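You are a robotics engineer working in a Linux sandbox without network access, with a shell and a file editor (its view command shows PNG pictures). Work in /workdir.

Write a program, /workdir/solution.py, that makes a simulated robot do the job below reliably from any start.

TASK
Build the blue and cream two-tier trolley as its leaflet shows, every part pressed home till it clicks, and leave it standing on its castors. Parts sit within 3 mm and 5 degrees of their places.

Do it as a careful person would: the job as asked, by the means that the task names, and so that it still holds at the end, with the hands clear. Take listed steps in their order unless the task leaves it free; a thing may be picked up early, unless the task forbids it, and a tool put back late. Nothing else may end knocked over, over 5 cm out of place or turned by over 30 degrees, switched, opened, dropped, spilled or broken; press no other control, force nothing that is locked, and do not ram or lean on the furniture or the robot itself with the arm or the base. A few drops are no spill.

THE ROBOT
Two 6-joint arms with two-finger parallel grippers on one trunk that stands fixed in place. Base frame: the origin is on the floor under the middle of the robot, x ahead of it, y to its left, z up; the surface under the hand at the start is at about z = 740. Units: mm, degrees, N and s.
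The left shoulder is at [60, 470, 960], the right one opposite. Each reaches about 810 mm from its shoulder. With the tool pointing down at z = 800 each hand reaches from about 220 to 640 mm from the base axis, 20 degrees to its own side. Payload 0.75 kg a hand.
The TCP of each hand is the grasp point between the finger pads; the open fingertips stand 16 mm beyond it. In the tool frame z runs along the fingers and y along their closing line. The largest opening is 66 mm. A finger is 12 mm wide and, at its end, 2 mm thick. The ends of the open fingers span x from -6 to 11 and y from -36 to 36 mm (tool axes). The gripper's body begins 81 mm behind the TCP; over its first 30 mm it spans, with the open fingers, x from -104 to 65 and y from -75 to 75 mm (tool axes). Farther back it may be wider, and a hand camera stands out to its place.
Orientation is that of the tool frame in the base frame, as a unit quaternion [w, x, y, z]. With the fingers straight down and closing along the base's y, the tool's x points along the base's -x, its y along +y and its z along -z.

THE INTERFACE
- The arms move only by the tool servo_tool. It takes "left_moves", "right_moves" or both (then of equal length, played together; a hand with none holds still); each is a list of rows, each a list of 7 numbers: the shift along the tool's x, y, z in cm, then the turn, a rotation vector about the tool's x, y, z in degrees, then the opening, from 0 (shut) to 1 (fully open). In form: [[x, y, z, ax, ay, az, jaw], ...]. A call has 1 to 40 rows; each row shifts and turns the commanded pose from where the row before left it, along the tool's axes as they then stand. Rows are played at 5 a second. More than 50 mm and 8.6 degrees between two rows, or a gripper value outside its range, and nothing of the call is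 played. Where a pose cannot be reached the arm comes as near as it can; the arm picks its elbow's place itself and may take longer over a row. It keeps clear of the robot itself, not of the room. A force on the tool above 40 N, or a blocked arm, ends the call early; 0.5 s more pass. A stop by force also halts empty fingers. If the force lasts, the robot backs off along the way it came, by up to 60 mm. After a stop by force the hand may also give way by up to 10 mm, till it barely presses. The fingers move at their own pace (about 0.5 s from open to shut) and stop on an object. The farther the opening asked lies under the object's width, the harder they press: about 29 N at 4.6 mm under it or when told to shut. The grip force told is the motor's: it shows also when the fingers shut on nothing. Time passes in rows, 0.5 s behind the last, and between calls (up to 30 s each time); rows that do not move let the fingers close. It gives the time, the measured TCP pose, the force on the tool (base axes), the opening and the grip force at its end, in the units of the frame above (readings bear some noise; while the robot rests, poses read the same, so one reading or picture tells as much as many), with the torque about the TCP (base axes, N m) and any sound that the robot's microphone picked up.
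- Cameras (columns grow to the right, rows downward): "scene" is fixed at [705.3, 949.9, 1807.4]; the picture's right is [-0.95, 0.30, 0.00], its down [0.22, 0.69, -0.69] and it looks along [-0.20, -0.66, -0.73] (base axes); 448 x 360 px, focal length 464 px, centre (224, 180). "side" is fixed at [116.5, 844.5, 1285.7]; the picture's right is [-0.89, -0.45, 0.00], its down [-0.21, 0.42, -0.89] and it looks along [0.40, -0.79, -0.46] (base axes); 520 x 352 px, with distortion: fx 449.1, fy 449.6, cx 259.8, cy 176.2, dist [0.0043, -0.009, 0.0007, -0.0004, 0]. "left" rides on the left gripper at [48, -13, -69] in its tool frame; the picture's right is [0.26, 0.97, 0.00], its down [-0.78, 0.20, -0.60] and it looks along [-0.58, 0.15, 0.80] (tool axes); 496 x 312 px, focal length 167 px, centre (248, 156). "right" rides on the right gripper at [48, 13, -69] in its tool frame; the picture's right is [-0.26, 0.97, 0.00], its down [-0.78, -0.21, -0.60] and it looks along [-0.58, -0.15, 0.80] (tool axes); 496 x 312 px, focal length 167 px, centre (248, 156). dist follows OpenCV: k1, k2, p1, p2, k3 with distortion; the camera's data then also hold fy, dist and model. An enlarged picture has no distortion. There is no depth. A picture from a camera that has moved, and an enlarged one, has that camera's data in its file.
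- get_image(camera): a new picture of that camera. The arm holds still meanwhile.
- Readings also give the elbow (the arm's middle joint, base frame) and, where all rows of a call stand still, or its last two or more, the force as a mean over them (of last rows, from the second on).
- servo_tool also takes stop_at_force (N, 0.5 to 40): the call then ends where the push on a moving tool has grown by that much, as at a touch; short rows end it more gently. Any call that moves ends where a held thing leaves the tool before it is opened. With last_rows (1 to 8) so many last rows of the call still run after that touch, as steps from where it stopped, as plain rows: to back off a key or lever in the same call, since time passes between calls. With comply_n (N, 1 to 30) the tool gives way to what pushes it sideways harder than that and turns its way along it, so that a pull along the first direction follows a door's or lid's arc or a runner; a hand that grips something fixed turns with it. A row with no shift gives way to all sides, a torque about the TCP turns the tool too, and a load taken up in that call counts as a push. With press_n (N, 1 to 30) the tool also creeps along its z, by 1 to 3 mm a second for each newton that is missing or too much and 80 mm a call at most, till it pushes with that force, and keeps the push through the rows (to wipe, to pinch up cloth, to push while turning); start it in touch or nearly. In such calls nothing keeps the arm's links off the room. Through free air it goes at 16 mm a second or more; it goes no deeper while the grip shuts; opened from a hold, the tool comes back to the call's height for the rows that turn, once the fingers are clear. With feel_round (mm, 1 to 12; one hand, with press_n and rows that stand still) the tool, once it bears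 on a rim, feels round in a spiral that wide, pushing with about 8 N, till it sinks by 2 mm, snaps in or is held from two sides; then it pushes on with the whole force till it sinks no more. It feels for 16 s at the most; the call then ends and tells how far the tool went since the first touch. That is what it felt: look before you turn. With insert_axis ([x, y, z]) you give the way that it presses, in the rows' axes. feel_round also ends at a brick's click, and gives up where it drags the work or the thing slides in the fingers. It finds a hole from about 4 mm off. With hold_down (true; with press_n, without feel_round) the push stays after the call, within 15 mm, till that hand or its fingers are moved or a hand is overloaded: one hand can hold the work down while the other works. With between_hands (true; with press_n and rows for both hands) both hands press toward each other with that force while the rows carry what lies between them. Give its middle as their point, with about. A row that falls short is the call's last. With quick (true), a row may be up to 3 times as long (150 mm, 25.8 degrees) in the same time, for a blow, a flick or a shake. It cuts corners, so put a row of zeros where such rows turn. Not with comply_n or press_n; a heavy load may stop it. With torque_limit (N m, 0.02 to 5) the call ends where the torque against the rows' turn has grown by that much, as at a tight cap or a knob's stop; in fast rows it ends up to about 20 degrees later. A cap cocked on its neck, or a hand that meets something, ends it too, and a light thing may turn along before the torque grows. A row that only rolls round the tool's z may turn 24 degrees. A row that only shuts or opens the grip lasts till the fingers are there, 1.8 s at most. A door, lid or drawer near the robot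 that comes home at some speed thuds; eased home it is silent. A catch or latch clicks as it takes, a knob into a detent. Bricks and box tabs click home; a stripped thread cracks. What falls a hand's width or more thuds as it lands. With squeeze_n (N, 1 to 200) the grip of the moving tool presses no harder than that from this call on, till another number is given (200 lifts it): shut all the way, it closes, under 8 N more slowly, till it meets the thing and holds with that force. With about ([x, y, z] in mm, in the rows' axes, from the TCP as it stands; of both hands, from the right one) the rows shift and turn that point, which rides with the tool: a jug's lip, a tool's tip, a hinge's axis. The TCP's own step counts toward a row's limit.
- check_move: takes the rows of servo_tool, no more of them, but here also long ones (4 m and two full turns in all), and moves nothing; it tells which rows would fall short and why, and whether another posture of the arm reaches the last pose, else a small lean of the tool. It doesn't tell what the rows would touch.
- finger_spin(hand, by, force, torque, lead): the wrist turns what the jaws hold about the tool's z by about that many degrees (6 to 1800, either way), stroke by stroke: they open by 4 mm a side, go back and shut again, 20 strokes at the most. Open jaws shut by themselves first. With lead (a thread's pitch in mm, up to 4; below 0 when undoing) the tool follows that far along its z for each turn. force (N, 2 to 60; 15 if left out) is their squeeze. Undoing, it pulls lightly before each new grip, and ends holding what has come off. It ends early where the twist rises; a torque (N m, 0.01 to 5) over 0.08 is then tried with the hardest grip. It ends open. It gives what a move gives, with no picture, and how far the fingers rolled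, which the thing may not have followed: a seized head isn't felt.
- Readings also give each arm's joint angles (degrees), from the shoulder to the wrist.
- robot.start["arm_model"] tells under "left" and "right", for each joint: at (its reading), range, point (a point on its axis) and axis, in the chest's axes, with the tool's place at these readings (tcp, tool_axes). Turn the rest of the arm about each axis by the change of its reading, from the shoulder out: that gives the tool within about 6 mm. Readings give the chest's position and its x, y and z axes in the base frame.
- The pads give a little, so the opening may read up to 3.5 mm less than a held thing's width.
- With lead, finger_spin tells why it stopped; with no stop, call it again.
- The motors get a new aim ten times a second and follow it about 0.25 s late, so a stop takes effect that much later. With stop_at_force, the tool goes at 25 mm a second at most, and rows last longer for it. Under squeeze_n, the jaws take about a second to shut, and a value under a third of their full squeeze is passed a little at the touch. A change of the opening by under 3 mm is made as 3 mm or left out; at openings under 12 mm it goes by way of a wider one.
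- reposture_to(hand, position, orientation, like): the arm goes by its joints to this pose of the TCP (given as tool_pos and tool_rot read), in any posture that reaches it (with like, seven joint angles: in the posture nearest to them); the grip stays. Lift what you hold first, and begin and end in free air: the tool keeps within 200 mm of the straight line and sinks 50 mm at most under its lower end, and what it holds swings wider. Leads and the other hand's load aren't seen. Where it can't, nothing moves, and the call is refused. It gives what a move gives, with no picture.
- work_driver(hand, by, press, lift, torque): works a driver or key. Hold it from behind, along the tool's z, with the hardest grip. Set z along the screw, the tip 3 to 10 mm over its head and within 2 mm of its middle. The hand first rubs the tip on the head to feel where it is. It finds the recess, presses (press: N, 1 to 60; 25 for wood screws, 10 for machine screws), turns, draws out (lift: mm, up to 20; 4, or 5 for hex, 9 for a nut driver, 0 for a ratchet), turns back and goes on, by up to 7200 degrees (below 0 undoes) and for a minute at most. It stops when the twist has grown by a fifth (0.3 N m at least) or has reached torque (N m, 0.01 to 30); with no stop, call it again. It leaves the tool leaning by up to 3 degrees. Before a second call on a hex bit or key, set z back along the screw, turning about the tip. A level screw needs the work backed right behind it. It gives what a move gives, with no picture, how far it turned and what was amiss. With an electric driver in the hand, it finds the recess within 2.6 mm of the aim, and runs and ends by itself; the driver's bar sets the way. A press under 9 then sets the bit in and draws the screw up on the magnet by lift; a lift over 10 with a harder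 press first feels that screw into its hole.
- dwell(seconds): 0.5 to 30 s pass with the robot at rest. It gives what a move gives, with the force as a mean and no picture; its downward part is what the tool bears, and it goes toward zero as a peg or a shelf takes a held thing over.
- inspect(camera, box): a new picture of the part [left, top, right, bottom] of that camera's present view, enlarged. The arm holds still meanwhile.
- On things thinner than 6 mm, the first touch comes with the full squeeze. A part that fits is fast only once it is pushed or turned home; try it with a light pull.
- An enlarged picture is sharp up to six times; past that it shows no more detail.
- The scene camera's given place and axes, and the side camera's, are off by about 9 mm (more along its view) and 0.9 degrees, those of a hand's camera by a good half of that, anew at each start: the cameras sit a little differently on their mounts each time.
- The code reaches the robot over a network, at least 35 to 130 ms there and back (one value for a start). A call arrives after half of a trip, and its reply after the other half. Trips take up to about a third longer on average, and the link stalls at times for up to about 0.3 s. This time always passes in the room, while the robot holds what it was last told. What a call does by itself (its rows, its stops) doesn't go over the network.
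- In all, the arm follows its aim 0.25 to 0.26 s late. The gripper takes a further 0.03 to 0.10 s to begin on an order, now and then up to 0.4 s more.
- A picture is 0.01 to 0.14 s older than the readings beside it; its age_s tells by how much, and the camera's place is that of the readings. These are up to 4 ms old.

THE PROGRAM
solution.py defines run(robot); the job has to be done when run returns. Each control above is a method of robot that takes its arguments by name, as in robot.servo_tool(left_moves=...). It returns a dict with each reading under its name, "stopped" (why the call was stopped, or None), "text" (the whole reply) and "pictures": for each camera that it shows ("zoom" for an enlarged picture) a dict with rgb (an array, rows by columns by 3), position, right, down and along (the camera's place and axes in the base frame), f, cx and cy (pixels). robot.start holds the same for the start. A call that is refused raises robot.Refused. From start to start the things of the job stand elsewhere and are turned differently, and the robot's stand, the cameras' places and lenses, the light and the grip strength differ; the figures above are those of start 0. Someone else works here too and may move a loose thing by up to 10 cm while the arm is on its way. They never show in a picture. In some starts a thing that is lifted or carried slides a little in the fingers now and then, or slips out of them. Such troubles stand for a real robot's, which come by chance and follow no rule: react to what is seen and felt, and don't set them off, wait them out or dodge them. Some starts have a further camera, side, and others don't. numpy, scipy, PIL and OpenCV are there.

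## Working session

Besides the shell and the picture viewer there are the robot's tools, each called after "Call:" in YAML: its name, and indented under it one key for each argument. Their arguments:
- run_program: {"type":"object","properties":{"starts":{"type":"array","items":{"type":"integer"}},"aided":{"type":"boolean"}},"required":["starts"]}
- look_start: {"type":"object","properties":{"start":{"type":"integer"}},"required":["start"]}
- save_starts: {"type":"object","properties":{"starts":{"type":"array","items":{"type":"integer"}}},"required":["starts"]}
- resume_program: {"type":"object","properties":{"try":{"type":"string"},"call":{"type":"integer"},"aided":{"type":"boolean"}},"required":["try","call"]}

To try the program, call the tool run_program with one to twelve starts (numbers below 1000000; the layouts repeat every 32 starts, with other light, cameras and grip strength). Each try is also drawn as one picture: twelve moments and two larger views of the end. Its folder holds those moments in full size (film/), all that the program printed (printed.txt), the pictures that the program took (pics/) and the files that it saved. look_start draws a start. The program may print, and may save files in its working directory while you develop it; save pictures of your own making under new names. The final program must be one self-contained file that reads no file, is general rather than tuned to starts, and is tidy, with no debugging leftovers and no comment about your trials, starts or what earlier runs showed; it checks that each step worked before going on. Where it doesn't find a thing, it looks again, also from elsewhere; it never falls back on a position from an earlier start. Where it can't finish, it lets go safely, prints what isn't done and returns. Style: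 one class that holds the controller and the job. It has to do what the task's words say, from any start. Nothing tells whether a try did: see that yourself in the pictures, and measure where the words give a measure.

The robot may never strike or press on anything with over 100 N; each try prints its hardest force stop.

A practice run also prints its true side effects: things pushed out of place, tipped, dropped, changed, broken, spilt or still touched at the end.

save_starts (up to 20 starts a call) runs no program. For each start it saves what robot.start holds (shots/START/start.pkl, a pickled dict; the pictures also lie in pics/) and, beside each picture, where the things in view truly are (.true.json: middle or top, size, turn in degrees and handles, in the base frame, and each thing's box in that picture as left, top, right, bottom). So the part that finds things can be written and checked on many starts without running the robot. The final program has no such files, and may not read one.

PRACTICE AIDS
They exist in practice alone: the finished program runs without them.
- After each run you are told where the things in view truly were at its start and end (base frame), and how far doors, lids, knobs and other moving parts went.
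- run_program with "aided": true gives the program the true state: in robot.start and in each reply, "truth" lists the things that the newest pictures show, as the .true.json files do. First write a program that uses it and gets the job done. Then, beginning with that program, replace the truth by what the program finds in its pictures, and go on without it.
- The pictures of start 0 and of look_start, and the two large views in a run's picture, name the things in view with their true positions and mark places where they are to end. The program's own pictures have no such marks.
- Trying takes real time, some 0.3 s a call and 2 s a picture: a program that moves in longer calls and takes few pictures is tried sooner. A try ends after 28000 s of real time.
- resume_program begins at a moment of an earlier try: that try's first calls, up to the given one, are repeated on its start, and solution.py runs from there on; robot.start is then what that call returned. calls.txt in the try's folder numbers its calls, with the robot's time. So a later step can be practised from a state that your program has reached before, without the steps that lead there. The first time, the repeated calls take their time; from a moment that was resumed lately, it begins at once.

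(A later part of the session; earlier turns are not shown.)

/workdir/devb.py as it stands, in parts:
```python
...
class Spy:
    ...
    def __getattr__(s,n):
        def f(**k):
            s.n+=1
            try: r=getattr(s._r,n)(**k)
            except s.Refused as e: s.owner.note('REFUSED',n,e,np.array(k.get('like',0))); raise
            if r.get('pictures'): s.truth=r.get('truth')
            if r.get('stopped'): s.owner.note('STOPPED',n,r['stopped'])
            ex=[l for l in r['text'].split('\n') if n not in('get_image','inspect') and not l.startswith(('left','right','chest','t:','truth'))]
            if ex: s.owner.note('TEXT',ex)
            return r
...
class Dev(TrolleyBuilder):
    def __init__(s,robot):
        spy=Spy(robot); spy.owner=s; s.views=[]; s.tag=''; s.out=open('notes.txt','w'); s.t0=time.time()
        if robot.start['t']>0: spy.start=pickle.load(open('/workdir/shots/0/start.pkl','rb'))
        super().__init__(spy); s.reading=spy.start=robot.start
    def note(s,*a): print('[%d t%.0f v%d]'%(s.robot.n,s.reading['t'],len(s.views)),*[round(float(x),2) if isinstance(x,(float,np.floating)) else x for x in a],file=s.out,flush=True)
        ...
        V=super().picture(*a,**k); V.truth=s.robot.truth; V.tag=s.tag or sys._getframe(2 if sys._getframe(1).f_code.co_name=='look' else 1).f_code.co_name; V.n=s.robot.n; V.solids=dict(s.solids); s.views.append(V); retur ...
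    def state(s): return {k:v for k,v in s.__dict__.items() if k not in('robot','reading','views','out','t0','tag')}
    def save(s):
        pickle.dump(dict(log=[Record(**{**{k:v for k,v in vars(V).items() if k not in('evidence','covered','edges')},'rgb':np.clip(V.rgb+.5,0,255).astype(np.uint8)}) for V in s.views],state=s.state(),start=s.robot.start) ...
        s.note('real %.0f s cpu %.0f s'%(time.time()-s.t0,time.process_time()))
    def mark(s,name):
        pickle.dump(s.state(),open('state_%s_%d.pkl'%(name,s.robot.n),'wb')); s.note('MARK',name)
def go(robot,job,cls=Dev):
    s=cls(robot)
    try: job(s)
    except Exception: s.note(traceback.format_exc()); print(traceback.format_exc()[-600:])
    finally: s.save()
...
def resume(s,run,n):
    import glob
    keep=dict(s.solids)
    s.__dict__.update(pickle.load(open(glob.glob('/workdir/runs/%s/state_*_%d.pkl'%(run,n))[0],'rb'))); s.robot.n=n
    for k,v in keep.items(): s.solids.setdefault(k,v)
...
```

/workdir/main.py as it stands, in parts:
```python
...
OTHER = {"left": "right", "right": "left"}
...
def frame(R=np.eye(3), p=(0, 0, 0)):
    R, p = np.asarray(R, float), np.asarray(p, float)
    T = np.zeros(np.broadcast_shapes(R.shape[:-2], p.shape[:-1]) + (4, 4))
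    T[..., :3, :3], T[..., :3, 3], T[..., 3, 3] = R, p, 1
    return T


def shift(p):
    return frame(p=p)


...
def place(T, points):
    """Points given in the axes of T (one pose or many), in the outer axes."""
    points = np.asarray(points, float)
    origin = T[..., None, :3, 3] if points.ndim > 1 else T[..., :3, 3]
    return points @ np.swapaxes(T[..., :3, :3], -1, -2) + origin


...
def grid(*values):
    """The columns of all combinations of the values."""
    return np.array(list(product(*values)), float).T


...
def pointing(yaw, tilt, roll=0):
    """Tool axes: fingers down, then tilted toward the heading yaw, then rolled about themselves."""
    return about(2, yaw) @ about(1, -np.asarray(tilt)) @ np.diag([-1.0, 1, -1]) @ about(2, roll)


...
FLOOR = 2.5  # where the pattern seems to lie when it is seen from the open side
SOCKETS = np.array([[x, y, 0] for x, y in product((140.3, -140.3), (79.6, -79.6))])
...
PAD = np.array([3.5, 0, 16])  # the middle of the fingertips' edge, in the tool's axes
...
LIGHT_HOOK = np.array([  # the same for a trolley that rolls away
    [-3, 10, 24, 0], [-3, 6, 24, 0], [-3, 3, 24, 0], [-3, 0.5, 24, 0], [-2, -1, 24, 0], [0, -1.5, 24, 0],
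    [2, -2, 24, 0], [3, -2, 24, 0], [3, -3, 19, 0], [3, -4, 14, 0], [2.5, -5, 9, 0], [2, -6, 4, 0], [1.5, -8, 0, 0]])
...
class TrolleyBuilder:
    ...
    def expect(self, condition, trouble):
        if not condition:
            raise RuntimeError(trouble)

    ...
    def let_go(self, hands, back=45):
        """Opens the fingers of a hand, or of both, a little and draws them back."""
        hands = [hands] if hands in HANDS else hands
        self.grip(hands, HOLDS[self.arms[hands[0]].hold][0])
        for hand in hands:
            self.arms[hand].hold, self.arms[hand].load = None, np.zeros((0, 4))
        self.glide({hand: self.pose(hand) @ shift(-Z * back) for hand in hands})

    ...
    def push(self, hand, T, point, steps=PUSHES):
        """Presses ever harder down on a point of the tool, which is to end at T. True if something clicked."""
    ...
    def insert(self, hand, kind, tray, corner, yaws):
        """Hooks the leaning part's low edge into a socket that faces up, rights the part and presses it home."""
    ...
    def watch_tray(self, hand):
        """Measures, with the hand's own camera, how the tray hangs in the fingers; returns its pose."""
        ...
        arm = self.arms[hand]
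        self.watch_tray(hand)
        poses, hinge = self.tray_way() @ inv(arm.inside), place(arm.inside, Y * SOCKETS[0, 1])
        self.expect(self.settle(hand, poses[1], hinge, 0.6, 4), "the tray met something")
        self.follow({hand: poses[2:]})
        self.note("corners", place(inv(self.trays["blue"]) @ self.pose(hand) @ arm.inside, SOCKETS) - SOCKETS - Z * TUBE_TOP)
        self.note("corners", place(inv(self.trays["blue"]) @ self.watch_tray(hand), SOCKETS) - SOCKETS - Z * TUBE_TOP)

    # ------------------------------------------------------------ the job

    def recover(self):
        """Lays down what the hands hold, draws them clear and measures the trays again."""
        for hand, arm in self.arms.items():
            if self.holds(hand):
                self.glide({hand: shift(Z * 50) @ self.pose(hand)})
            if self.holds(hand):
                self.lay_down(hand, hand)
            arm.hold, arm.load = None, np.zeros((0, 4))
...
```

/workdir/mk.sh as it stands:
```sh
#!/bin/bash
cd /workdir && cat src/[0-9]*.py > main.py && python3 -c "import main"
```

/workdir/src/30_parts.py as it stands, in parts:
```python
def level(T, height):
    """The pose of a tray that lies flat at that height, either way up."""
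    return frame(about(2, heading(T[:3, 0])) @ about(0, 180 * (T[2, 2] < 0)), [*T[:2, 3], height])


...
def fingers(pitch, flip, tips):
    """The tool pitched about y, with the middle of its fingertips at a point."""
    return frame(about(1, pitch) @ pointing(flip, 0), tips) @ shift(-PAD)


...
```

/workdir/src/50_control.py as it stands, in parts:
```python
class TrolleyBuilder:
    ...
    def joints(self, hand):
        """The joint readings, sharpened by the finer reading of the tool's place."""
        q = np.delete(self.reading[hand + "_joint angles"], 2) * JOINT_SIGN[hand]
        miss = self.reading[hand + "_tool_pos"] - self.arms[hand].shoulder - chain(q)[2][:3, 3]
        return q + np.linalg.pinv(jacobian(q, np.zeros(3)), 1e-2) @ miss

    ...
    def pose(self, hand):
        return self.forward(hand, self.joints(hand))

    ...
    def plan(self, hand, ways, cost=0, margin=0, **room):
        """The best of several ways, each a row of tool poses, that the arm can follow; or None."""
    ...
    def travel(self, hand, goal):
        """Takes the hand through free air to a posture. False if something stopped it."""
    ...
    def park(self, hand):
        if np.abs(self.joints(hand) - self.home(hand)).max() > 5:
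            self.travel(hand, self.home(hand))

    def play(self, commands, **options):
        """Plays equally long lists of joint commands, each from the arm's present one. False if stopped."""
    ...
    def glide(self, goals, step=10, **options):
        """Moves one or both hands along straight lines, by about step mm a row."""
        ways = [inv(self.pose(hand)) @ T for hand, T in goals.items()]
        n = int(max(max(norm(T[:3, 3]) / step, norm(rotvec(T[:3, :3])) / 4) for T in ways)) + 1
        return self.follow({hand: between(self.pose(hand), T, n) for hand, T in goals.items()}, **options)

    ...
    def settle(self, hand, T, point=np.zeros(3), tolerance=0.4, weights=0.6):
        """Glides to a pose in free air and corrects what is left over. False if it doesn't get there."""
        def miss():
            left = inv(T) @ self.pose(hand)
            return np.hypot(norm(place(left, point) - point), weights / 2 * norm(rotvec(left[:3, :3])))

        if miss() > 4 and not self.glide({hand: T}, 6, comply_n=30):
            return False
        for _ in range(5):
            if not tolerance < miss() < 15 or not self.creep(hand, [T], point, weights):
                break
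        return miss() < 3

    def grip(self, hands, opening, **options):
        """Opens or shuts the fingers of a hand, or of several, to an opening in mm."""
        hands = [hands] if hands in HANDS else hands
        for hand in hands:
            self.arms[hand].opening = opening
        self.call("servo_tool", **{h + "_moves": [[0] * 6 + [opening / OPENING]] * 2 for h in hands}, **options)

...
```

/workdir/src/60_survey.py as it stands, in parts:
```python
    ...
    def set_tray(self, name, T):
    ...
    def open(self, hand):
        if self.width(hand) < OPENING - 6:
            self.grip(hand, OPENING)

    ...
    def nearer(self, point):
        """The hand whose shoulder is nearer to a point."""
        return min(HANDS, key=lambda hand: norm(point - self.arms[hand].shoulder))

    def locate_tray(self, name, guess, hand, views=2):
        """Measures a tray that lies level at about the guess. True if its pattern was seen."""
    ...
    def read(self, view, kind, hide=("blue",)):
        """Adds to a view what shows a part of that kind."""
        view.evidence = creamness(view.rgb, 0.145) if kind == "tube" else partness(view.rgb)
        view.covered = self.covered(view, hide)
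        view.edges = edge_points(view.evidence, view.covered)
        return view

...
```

```bash
cd /workdir && grep -vE "creep|push|REFUSED|took|recheck|last look" runs/049_start0/notes.txt | cut -c1-150 | tail -48;  grep creep runs/049_start0/notes.txt | tail -5 | cut -c1-150
```

```text
[445 t629 v4] insert 3 33 12.22 [  19.54   41.78   86.27   78.79   49.55 -112.65]
[454 t642 v6] watch 2 0.52 [ 0.6  1.5 -1.9] [-0.   0.6 -0. ]
[461 t655 v6] hooked [3.59 3.4  0.63] 10.7
[467 t663 v7] tray blue 127 [481.01 -10.75 777.67] [-0. -0.  1.] 90.43
[476 t677 v9] watch 2 0.55 [-1.45 -1.2   1.  ] [-0.   0.6 -0. ]
[479 t684 v9] hooked [-0.99  1.68 -8.5 ] 10.7
[481 t685 v9] TEXT ['heard: snap']
[484 t690 v9] MARK tube
[492 t704 v10] meet [330.   0. 910.] [0.71 0.   0.71] 11.6 [-40.85  33.93 105.54  32.49 -66.92 -72.26]
[500 t712 v10] taker 8.06 [55.25 25.22 78.79  5.34 51.45 34.74]
[506 t722 v10] handed [-0.2  -0.47  0.75] [-0.14  0.02 -0.1 ]
[512 t733 v11] tray blue 122 [479.57 -10.54 777.59] [-0.01 -0.    1.  ] 90.26
[513 t735 v11] insert 2 8 10.07 [ 34.82  20.19 131.23 -44.42 -33.5   24.5 ]
[526 t751 v13] watch 2 0.56 [-0.6 -1.  -2. ] [ 0.  -0.6  0. ]
[533 t763 v13] hooked [-2.08 -1.71 -7.64] 10.5
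[535 t764 v13] TEXT ['heard: snap']
[538 t770 v13] MARK tube
[554 t792 v15] tray blue 135 [475.12 -12.64 777.78] [-0. -0.  1.] 90.6
[555 t794 v15] insert 1 31 12.42 [ -18.16   45.08   89.61 -101.67   55.07  -51.29]
[565 t809 v17] watch 2 0.6 [0.4 0.3 0. ] [ 0.  -0.6  0. ]
[570 t819 v17] hooked [-1.21 -0.74 -9.77] 10.8
[573 t821 v17] TEXT ['heard: snap']
[576 t827 v17] MARK tube
[591 t847 v19] tray blue 130 [472.83 -12.94 777.67] [-0. -0.  1.] 90.85
[592 t850 v19] insert 0 38 10.35 [ -68.62   44.58   89.31   67.31   86.63 -136.84]
[603 t864 v21] watch 2 0.63 [-0.5 -0.5 -0.7] [0. 0. 0.]
[606 t871 v21] hooked [ 0.42 -0.57 -8.51] 10.8
[608 t872 v21] TEXT ['heard: snap']
[611 t877 v21] MARK tube
[616 t884 v22] tray cream 94 [ 489.3  -360.32  742.85] [ 0. -0.  1.] -5.98
[619 t887 v23] tray cream 123 [ 489.55 -360.26  743.29] [-0.  0.  1.] -6.01
[619 t887 v23] cream grip -20.0 180.0 12.57 [ 3.15 44.53 82.26 -0.62 75.46  9.89]
[633 t906 v25] in hand 46 3.9 [ 0.91  1.26 -1.53] [ 1.07 -0.1   0.58]
[636 t910 v26] tray blue 127 [471.23 -12.16 777.58] [-0.  0.  1.] 90.99
[637 t912 v26] mount 7.89 [ 51.11  29.85  63.21  10.3   73.96 139.7 ]
[639 t916 v26] MARK hover
[641 t917 v27] in hand 37 3.97 [-0.13 -0.03  0.42] [-0.35 -0.4   0.11]
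[648 t932 v27] corners [[  0.53  -0.95 -10.84]
 [ -0.16  -0.94 -10.39]
 [  0.53   0.27 -11.  ]
 [ -0.16   0.27 -10.55]]
[650 t933 v28] in hand 45 3.97 [-0.01 -0.03 -0.45] [ 0.46  0.47 -0.05]
[650 t933 v28] corners [[  0.5   -1.21 -12.02]
 [ -0.48  -1.2  -13.09]
 [  0.51   0.51 -10.04]
 [ -0.47   0.52 -11.11]]
[650 t933 v28] MARK on
[650 t933 v28] real 128 s cpu 3 s
[643 t921 v27]   creep [-1.43 -2.13 -4.67] [ 0.37 -0.65 -0.26] [ 1  1  1  1  1 -1] [-1.8, -4.1, -0.5]
[644 t922 v27]   creep [0.92 2.79 3.71] [-0.24  0.32  0.12] [ 1  1 -1  1 -1  1] [-4.1, -7.4, -2.9]
[645 t923 v27]   creep [ 0.35  0.05 -1.17] [-0.15 -0.22  0.04] [ 1  1  1 -1 -1  1] [1.5, 2.2, 2.6]
[646 t925 v27]   creep [-1.49 -0.3  -1.01] [ 0.32 -0.16 -0.25] [ 1 -1  1  1  1 -1] [3.7, 6.2, -2.1]
[647 t926 v27]   creep [-0.74  0.46  0.96] [-0.11  0.14 -0.25] [ 1 -1  1 -1 -1  1] [3.2, 6.5, -1.8]
```

View /workdir/runs/049_start0/film.png

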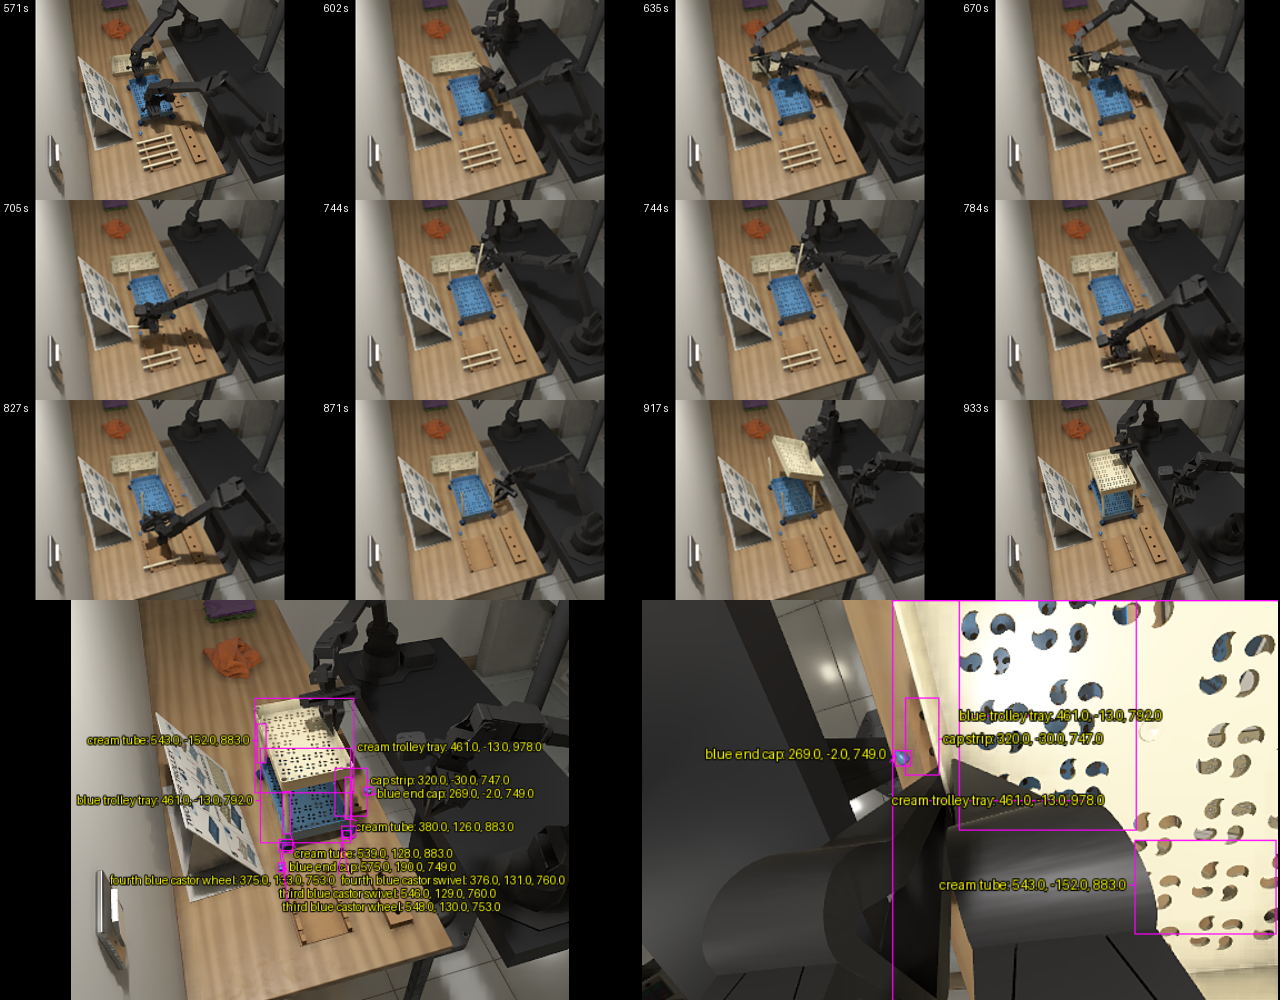

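```bash
cd /workdir && grep creep runs/049_start0/notes.txt | sed -E 's/ t[0-9]+ v[0-9]+//; s/ +creep//' | cut -d'[' -f2,3,5 | awk '{$1=$1};1' | paste - - | cut -c1-130; grep -E "push" runs/049_start0/notes.txt | cut -c1-100
```

```text
421] [ 0.15 0.29 -0.08] [ 1 1 -1 -1 1 -1]	431] [0.05 0.08 0.78] [ 1 1 -1 1 1 -1]
433] [-0.29 0.56 -0.7 ] [ 1 1 -1 1 -1 -1]	434] [-0.48 0.8 0.48] [ 1 1 -1 -1 1 1]
435] [-0.26 0.89 0.57] [ 1 1 -1 -1 1 1]	436] [ 0.48 -0.37 -0.05] [ 1 1 -1 -1 1 1]
437] [ 0.47 -0.28 -0.37] [ 1 1 -1 1 -1 -1]	456] [0.71 0.45 0.29] [-1 1 1 1 -1 -1]
457] [-1.26 -0.73 -3.72] [-1 1 1 -1 1 1]	458] [-1.28 -0.6 -0.45] [-1 1 1 1 1 -1]
459] [-0.9 -0.1 -1.23] [-1 1 1 1 -1 -1]	460] [2.4 0.7 0.14] [-1 1 1 1 -1 -1]
478] [ 0.31 0.52 -0.03] [ 1 1 1 -1 -1 -1]	502] [ 1.15 0.01 -0.55] [ 1 1 -1 -1 1 -1]
504] [ 1.45 -0.47 -0.08] [ 1 1 -1 -1 1 1]	505] [-0.34 0.11 -0.22] [ 1 1 -1 1 1 -1]
528] [-0.7 0.14 -0.91] [ 1 1 -1 1 -1 -1]	529] [ 1.01 -0.34 0.23] [ 1 1 -1 1 -1 -1]
530] [-0.86 0.94 0.01] [ 1 1 -1 -1 1 -1]	531] [ 1.34 -0.52 -0.46] [ 1 1 -1 1 1 -1]
532] [0.49 0.74 0.71] [ 1 1 -1 -1 -1 -1]	545] [ 0.65 -0.18 -0. ] [ 1 1 -1 1 1 -1]
546] [ 0. -0.47 -0.46] [ 1 1 -1 -1 1 1]	547] [-0.59 1.7 -0.7 ] [ 1 1 -1 1 1 -1]
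548] [-0.67 -0.91 -0.44] [ 1 1 -1 -1 -1 1]	549] [ 1.44 -0.18 0.18] [ 1 1 -1 1 -1 -1]
558] [-1.33 0.08 0.49] [-1 1 1 -1 -1 1]	567] [0.37 0.57 0.69] [ 1 1 -1 1 1 -1]
568] [0.59 0.43 0.78] [ 1 1 -1 -1 1 1]	569] [0.33 0.27 0.45] [ 1 1 -1 -1 1 1]
582] [-1.45 -0.9 -1.06] [-1 1 1 1 -1 -1]	583] [-0.31 -0.87 -0.12] [-1 -1 1 1 -1 1]
584] [1.14 0.67 1.24] [-1 -1 1 1 -1 -1]	585] [-0.43 -1.03 1.28] [-1 -1 1 -1 -1 -1]
586] [ 0.82 -0.19 0.92] [-1 -1 1 1 -1 -1]	605] [-0.4 -0.17 0.21] [-1 1 -1 -1 1 1]
625] [-0.55 1.26 -0.55] [1 1 1 1 1 1]	626] [-0.83 0.3 -0.9 ] [ 1 1 1 -1 -1 1]
627] [ 0.4 -1.22 -1.17] [ 1 1 -1 -1 1 1]	628] [-0.26 0.96 -0.26] [ 1 1 -1 1 1 1]
629] [-0.41 -1.08 -0.16] [ 1 1 -1 -1 1 1]	643] [-1.43 -2.13 -4.67] [ 1 1 1 1 1 -1]
644] [0.92 2.79 3.71] [ 1 1 -1 1 -1 1]	645] [ 0.35 0.05 -1.17] [ 1 1 1 -1 -1 1]
646] [-1.49 -0.3 -1.01] [ 1 -1 1 1 1 -1]	647] [-0.74 0.46 0.96] [ 1 -1 1 -1 -1 1]
[481 t686 v9] push 9 [0, 0] [-0.31 -2.38  1.55] [-1.8, -1.6, 15.8]
[535 t765 v13] push 9 [0, 0] [-0.81 -1.69  0.25] [-1.6, -2.2, 15.6]
[572 t821 v17] push 9 [0, 0] [-0.81  1.51  1.39] [-3.6, 1.7, 14.3]
[573 t822 v17] push 16 [0, 0] [0.14 2.32 0.35] [-3.2, 2.6, 22.6]
[608 t873 v21] push 9 [0, 0] [-3.07 -0.29  1.76] [0.7, -2.7, 18.0]
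```

```bash
cd /workdir && cat > tmp/ed.py <<'E'
def sub(f,a,b,n=1):
    f='/workdir/src/'+[x for x in __import__('os').listdir('/workdir/src') if x.startswith(f)][0]
    s=open(f).read(); assert s.count(a)>=1,(f,a); assert n==0 or s.count(a)==1,('many',a); open(f,'w').write(s.replace(a,b))
def cut(f,a,b,new):
    "replace from the start of a up to (not including) b"
    f='/workdir/src/'+[x for x in __import__('os').listdir('/workdir/src') if x.startswith(f)][0]
    s=open(f).read(); assert s.count(a)==1,(f,a,s.count(a)); i=s.index(a); j=s.index(b,i+1) if b else len(s); open(f,'w').write(s[:i]+new+s[j:])
E
PYTHONPATH=tmp python3 - <<'E'
from ed import *
sub('70','''    # ------------------------------------------------------------ the job
''','''    def press(self, point, ignore):
        """Presses down on a point with shut fingers. True if something clicked."""
        hand = self.nearer(point)
        self.park(OTHER[hand])
        yaw, tilt, roll = grid(range(0, 360, 20), range(0, 61, 10), (0, 90, 180, 270))
        poses = frame(pointing(yaw, tilt, roll), point) @ shift(-PAD)
        ways = shift(np.outer([60, 8, 0], Z)) @ poses[:, None]
        way = self.plan(hand, ways, tilt / 3 + 10 * (roll % 180 == 0), opening=0, ignore=ignore)
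        self.expect(way, "a place to press can't be reached")
        self.note("press", tilt[way.index], roll[way.index], way.cost, way.q[-1])
        self.grip(hand, 0)
        self.expect(self.travel(hand, way.q[0]) and self.settle(hand, way.poses[1], PAD, 1.5), "the fingers met something")
        self.glide({hand: way.poses[2]}, 3)
        clicked = self.push(hand, way.poses[2], PAD)
        self.glide({hand: shift(Z * 60) @ self.pose(hand)})
        return clicked

    # ------------------------------------------------------------ the job
''')
sub('50','return miss() < 3','return miss() < 5')
E
./mk.sh && python3 - <<'E'
s=open('/workdir/devb.py').read()
s=s.replace("    def state(s): return {k:v for k,v in s.__dict__.items() if k not in('robot','reading','views','out','t0','tag')}","""    def play(s,commands,**k):
        pre={h:(s.joints(h),s.arms[h].command) for h in commands}; r=super().play(commands,**k)
        for h in commands: s.plays.append((s.robot.n,sys._getframe(2).f_code.co_name+'/'+sys._getframe(3).f_code.co_name,h,*pre[h],np.array(commands[h]),s.joints(h),s.arms[h].sense.copy()))
        return r
    def state(s): return {k:v for k,v in s.__dict__.items() if k not in('robot','reading','views','out','t0','tag','plays')}""")
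s=s.replace("s.views=[]; s.tag=''","s.views=[]; s.plays=[]; s.tag=''").replace("state=s.state(),start","plays=s.plays,state=s.state(),start")
open('/workdir/devb.py','w').write(s)
E
cat > solution.py <<'E'
import sys; sys.path.insert(0,'/workdir')
from devb import *
def job(s):
    resume(s,'049_start0',650)
    T=s.watch_tray('right'); s.note(T[:3,3],T[:3,2])
    s.let_go('right'); s.set_tray('cream',level(T,960)); s.park('right')
    s.locate_tray('cream',s.trays['cream'],'left'); s.mark('released')
    for c in range(4):
        s.note('CLICK',s.press(place(s.trays['cream'],SOCKETS[c]*[.87,.78,1]+Z*FLOOR),['cream']+['tube %d'%i for i in range(4)]))
        s.park('right'); s.locate_tray('cream',s.trays['cream'],'left',1)
    s.mark('pressed')
def run(robot): go(robot,job,Loud)
E
```

```text
(no output)
```

Call:
resume_program:
  try: "049_start0"
  call: 650

```text
refused: call: 1 to 645 in that try
```

```bash
cd /workdir && grep -vE "creep" runs/050_start0/notes.txt | cut -c1-130 | tail -60
```

```text
grep: runs/050_start0/notes.txt: No such file or directory
```

```bash
cd /workdir && sed -i "s/except s.Refused as e: s.owner.note/except s.Refused as e: s.n-=1; s.owner.note/" devb.py && cp runs/049_start0/state_on_650.pkl runs/049_start0/state_on_645.pkl && sed -i 's/,650)/,645)/' solution.py && grep -c REFUSED runs/047_start0/notes.txt; grep REFUSED runs/047_start0/notes.txt runs/049_start0/notes.txt | cut -c1-170
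```

```text
7
runs/047_start0/notes.txt:[429 t601 v3] REFUSED reposture_to it found no way there; nothing moved [ 40.8   33.35   0.   105.44 -33.51 -67.13  73.11]
runs/047_start0/notes.txt:[474 t672 v7] REFUSED reposture_to it found no way there; nothing moved [ 41.13  25.48   0.   105.13 -34.15 -61.75  77.  ]
runs/047_start0/notes.txt:[475 t672 v7] REFUSED reposture_to it found no way there; nothing moved [ 33.91  27.77   0.    99.45 -25.55 -25.7   61.38]
runs/047_start0/notes.txt:[498 t707 v8] REFUSED reposture_to it found no way there; nothing moved [ 31.94  21.24   0.   141.02 -32.84 -65.93   5.01]
runs/047_start0/notes.txt:[500 t709 v8] REFUSED reposture_to it found no way there; nothing moved [ 31.94  21.24   0.   141.02 -32.84 -65.93   5.01]
runs/047_start0/notes.txt:[572 t816 v16] REFUSED reposture_to it found no way there; nothing moved [ 26.18  30.48   0.   131.86 -44.81 -77.27   3.91]
runs/047_start0/notes.txt:[574 t818 v16] REFUSED reposture_to it found no way there; nothing moved [ 26.18  30.48   0.   131.86 -44.81 -77.27   3.91]
runs/049_start0/notes.txt:[425 t597 v3] REFUSED reposture_to it found no way there; nothing moved [ 40.95  33.45   0.   105.34 -33.15 -67.16  72.94]
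runs/049_start0/notes.txt:[493 t704 v10] REFUSED reposture_to it found no way there; nothing moved [ 41.08  25.46   0.   105.05 -34.1  -61.72  77.04]
runs/049_start0/notes.txt:[494 t704 v10] REFUSED reposture_to it found no way there; nothing moved [ 33.9   27.75   0.    99.47 -25.45 -25.79  61.47]
runs/049_start0/notes.txt:[514 t735 v11] REFUSED reposture_to it found no way there; nothing moved [ 33.16  21.31   0.   141.44 -31.55 -66.06   4.75]
runs/049_start0/notes.txt:[516 t737 v11] REFUSED reposture_to it found no way there; nothing moved [ 33.16  21.31   0.   141.44 -31.55 -66.06   4.75]
```

Call:
resume_program:
  try: "049_start0"
  call: 645

```text
start 0: the program ran to its end; ended at 1083 s after 107 calls; force stops 0; side effects: none; picture: runs/050_start0/film.png
truly, at the start (base frame, mm): blue trolley tray middle [500.0, 10.0, 757.0], turned -90.0 degrees; blue castor middle [653.0, 357.0, 749.0], turned -80.0 degrees; blue castor middle [557.0, 454.0, 749.0], turned -161.0 degrees; blue castor middle [470.0, 187.0, 749.0], turned -168.0 degrees; blue castor middle [366.0, 138.0, 749.0], turned -135.0 degrees; cream tube middle [520.0, 388.0, 762.0], turned -90.0 degrees; cream tube middle [520.0, 343.0, 762.0], turned -90.0 degrees; cream tube middle [520.0, 298.0, 762.0], turned -90.0 degrees; cream tube middle [520.0, 253.0, 762.0], turned -90.0 degrees; cream trolley tray middle [480.0, -361.0, 757.0], turned -6.0 degrees; blue end cap middle [575.0, 190.0, 749.0], turned 80.0 degrees; blue end cap middle [374.0, 17.0, 749.0], turned -43.0 degrees; blue end cap middle [395.0, -175.0, 749.0], turned 48.0 degrees; blue end cap middle [269.0, -2.0, 749.0], turned 119.0 degrees; fourth blue castor swivel middle [382.0, 154.0,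 755.0], turned to 0.3 degrees (shut 0.0, open 360.0); fourth blue castor wheel middle [386.0, 158.0, 756.0], turned to -2.8 degrees (shut 0.0, open 360.0)
truly, at the end (base frame, mm): blue trolley tray middle [484.0, -9.0, 792.0], turned -88.0 degrees; cream tube middle [367.0, 200.0, 746.0], turned -60.0 degrees; cream tube middle [571.0, 182.0, 748.0], turned -165.0 degrees; cream tube middle [384.0, -160.0, 830.0], turned -159.0 degrees; cream tube middle [546.0, -36.0, 784.0], turned -174.0 degrees; cream trolley tray middle [463.0, -16.0, 864.0], turned -86.0 degrees; blue end cap middle [612.0, 189.0, 749.0], turned 180.0 degrees; blue end cap middle [374.0, 17.0, 749.0], turned -43.0 degrees; blue end cap middle [399.0, -178.0, 749.0], turned -42.0 degrees; blue end cap middle [269.0, -2.0, 749.0], turned 119.0 degrees; cap strip middle [320.0, -30.0, 747.0], turned -90.0 degrees; second blue castor swivel middle [414.0, -147.0, 760.0], turned to -23.5 degrees (shut 0.0, open 360.0); second blue castor wheel middle [415.0, -146.0, 753.0], turned to 64.1 degrees (shut 0.0, open 360.0); fourth blue castor swivel middle [396.0, 133.0, 760.0], turned to -73.1 degrees (shut 0.0, open 360.0); fourth blue castor wheel middle [394.0, 134.0, 753.0], turned to 343.3 degrees (shut 0.0, open 360.0); first blue castor wheel middle [577.0, -148.0, 753.0], turned to 28.3 degrees (shut 0.0, open 360.0)
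truly, parts that move: fourth blue castor swivel turns from 0 (shut) to 360 (open) degrees: 0.3 at the start, -73.1 to 0.3 on the way, -73.1 at the end; fourth blue castor wheel turns from 0 (shut) to 360 (open) degrees: -2.8 at the start, -2.8 to 353.2 on the way, 343.3 at the end; third blue castor swivel turns from 0 (shut) to 360 (open) degrees: -27.1 at the start, -27.1 to -10.2 on the way, -10.6 at the end; first blue castor swivel turns from 0 (shut) to 360 (open) degrees: -49.2 at the start, -49.2 to -35.8 on the way, -35.8 at the end; third blue castor wheel turns from 0 (shut) to 360 (open) degrees: -62.2 at the start, -62.2 to -16.7 on the way, -16.8 at the end; first blue castor wheel turns from 0 (shut) to 360 (open) degrees: -39.8 at the start, -39.8 to 28.3 on the way, 28.3 at the end; second blue castor wheel turns from 0 (shut) to 360 (open) degrees: 8.9 at the start, 8.9 to 64.6 on the way, 64.1 at the end; second blue castor swivel turns from 0 (shut) to 360 (open) degrees: -23.5 at the start, -23.5 to -23.5 on the way, -23.5 at the end
```

```bash
cd /workdir && grep -vE "creep" runs/050_start0/notes.txt | cut -c1-130 | tail -60
```

```text
[647 t933 v1] in hand 46 3.97 [-0.1   0.06 -0.37] [ 0.06 -0.03  0.01]
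[647 t933 v1] [470.96 -13.06 960.24] [0.01 0.01 1.  ]
[664 t957 v5] MARK released
[664 t957 v5] press 0.0 90.0 13.22 [-45.49  30.78  61.07  -2.41  91.43  40.81]
[675 t973 v5] push 9 [0, 0] [-1.29  0.26 -8.67] [-1.0, 0.5, 0.5]
[677 t976 v5] CLICK False
[686 t985 v8] press 30.0 90.0 22.53 [-44.1   33.81  61.43  20.6   67.71  36.02]
[694 t998 v8] push 9 [0, 0] [ -8.75   1.26 -17.44] [-0.3, 0.3, 2.7]
[696 t1001 v8] CLICK False
[707 t1017 v11] press 0.0 270.0 8.16 [ 45.37  26.51  68.21  -3.32  87.69 -42.63]
[717 t1032 v11] push 9 [0, 0] [-1.2  -0.51 -8.17] [0.6, 1.1, 2.3]
[719 t1035 v11] CLICK False
[731 t1053 v14] press 30.0 270.0 19.92 [ 44.15  30.02  67.96 -26.21  63.52 -36.33]
[739 t1065 v14] push 9 [0, 0] [ -9.39   0.42 -14.9 ] [0.9, 1.8, 2.8]
[741 t1068 v14] CLICK False
[752 t1083 v17] MARK pressed
[752 t1083 v17] real 41 s cpu 2 s
```

```bash
cd /workdir
python3 - <<'E'
import json,glob,pickle,numpy as np
import sys; sys.path.insert(0,'/workdir')
from devb import *
import os
for r in sorted(glob.glob('/workdir/runs/*/notes.txt')):
    for l in open(r):
        if '] leaflet' in l or '] table' in l: print(r.split('/')[-2],l.strip()[:100])
E
```

```text
012_start1 [109 t122 v33] leaflet [643.8   11.55 740.  ] 0.61 440.0 22
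012_start19 [102 t123 v31] leaflet [ 698.   -118.82  740.  ] 0.0 450.0 22
012_start4 [106 t119 v32] leaflet [708.67  82.44 740.  ] 0.51 434.0 22
012_start5 [109 t125 v33] leaflet [663.49   8.28 740.  ] 0.82 436.0 22
012_start6 [108 t125 v33] leaflet [651.41 -86.73 740.  ] -2.55 450.0 22
013_start0 [106 t117 v33] leaflet [650.88   3.22 740.  ] 4.43 444.0 22
014_start0 [106 t118 v33] leaflet [650.7    2.93 740.  ] 4.34 444.0 24
014_start0 [113 t131 v35] table 262.0 508.0
024_start0 [106 t117 v33] leaflet [650.2    2.96 740.  ] 4.19 444.0 22
024_start0 [113 t130 v35] table 262.0 508.0
024_start1 [109 t122 v33] leaflet [644.21  12.74 740.  ] 0.75 442.0 22
024_start1 [116 t135 v35] table 252.0 560.0
024_start2 [108 t118 v33] leaflet [624.75  -2.95 740.  ] -0.53 448.0 24
024_start2 [115 t131 v35] table 248.0 510.0
028_start0 [99 t105 v31] leaflet [651.02   3.06 740.  ] 4.51 444.0 24
028_start0 [106 t118 v33] table 262.0 508.0
028_start1 [101 t108 v31] leaflet [644.27  12.79 740.  ] 0.22 442.0 22
028_start1 [108 t122 v33] table 252.0 560.0
028_start2 [99 t103 v31] leaflet [625.11  -7.76 740.  ] -0.41 454.0 24
028_start2 [106 t117 v33] table 248.0 510.0
033_start13 [103 t114 v31] leaflet [601.05  -2.2  740.  ] -1.1 450.0 22
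033_start13 [110 t127 v33] table 200.0 504.0
037_start0 [99 t105 v31] leaflet [650.69   3.15 740.  ] 4.34 444.0 24
037_start0 [106 t117 v33] table 262.0 508.0
037_start1 [101 t108 v31] leaflet [643.87  12.64 740.  ] 0.2 442.0 22
037_start1 [108 t120 v33] table 252.0 560.0
037_start5 [103 t113 v31] leaflet [663.2    9.13 740.  ] 0.85 438.0 22
037_start5 [110 t125 v33] table 258.0 456.0
038_start0 [99 t105 v31] leaflet [651.05   3.48 740.  ] 4.61 444.0 22
038_start0 [106 t116 v33] table 262.0 508.0
038_start1 [101 t108 v31] leaflet [643.35  10.94 740.  ] 0.49 442.0 24
038_start1 [108 t120 v33] table 252.0 560.0
038_start4 [106 t119 v32] leaflet [708.52  83.61 740.  ] 0.47 436.0 22
038_start4 [113 t131 v34] table 300.0 538.0
041_start0 [99 t105 v31] leaflet [650.68   3.01 740.  ] 4.5 444.0 24
041_start0 [106 t117 v33] table 262.0 508.0
041_start13 [104 t115 v31] leaflet [601.29  -4.2  740.  ] -1.07 454.0 22
041_start13 [111 t127 v33] table 200.0 504.0
```

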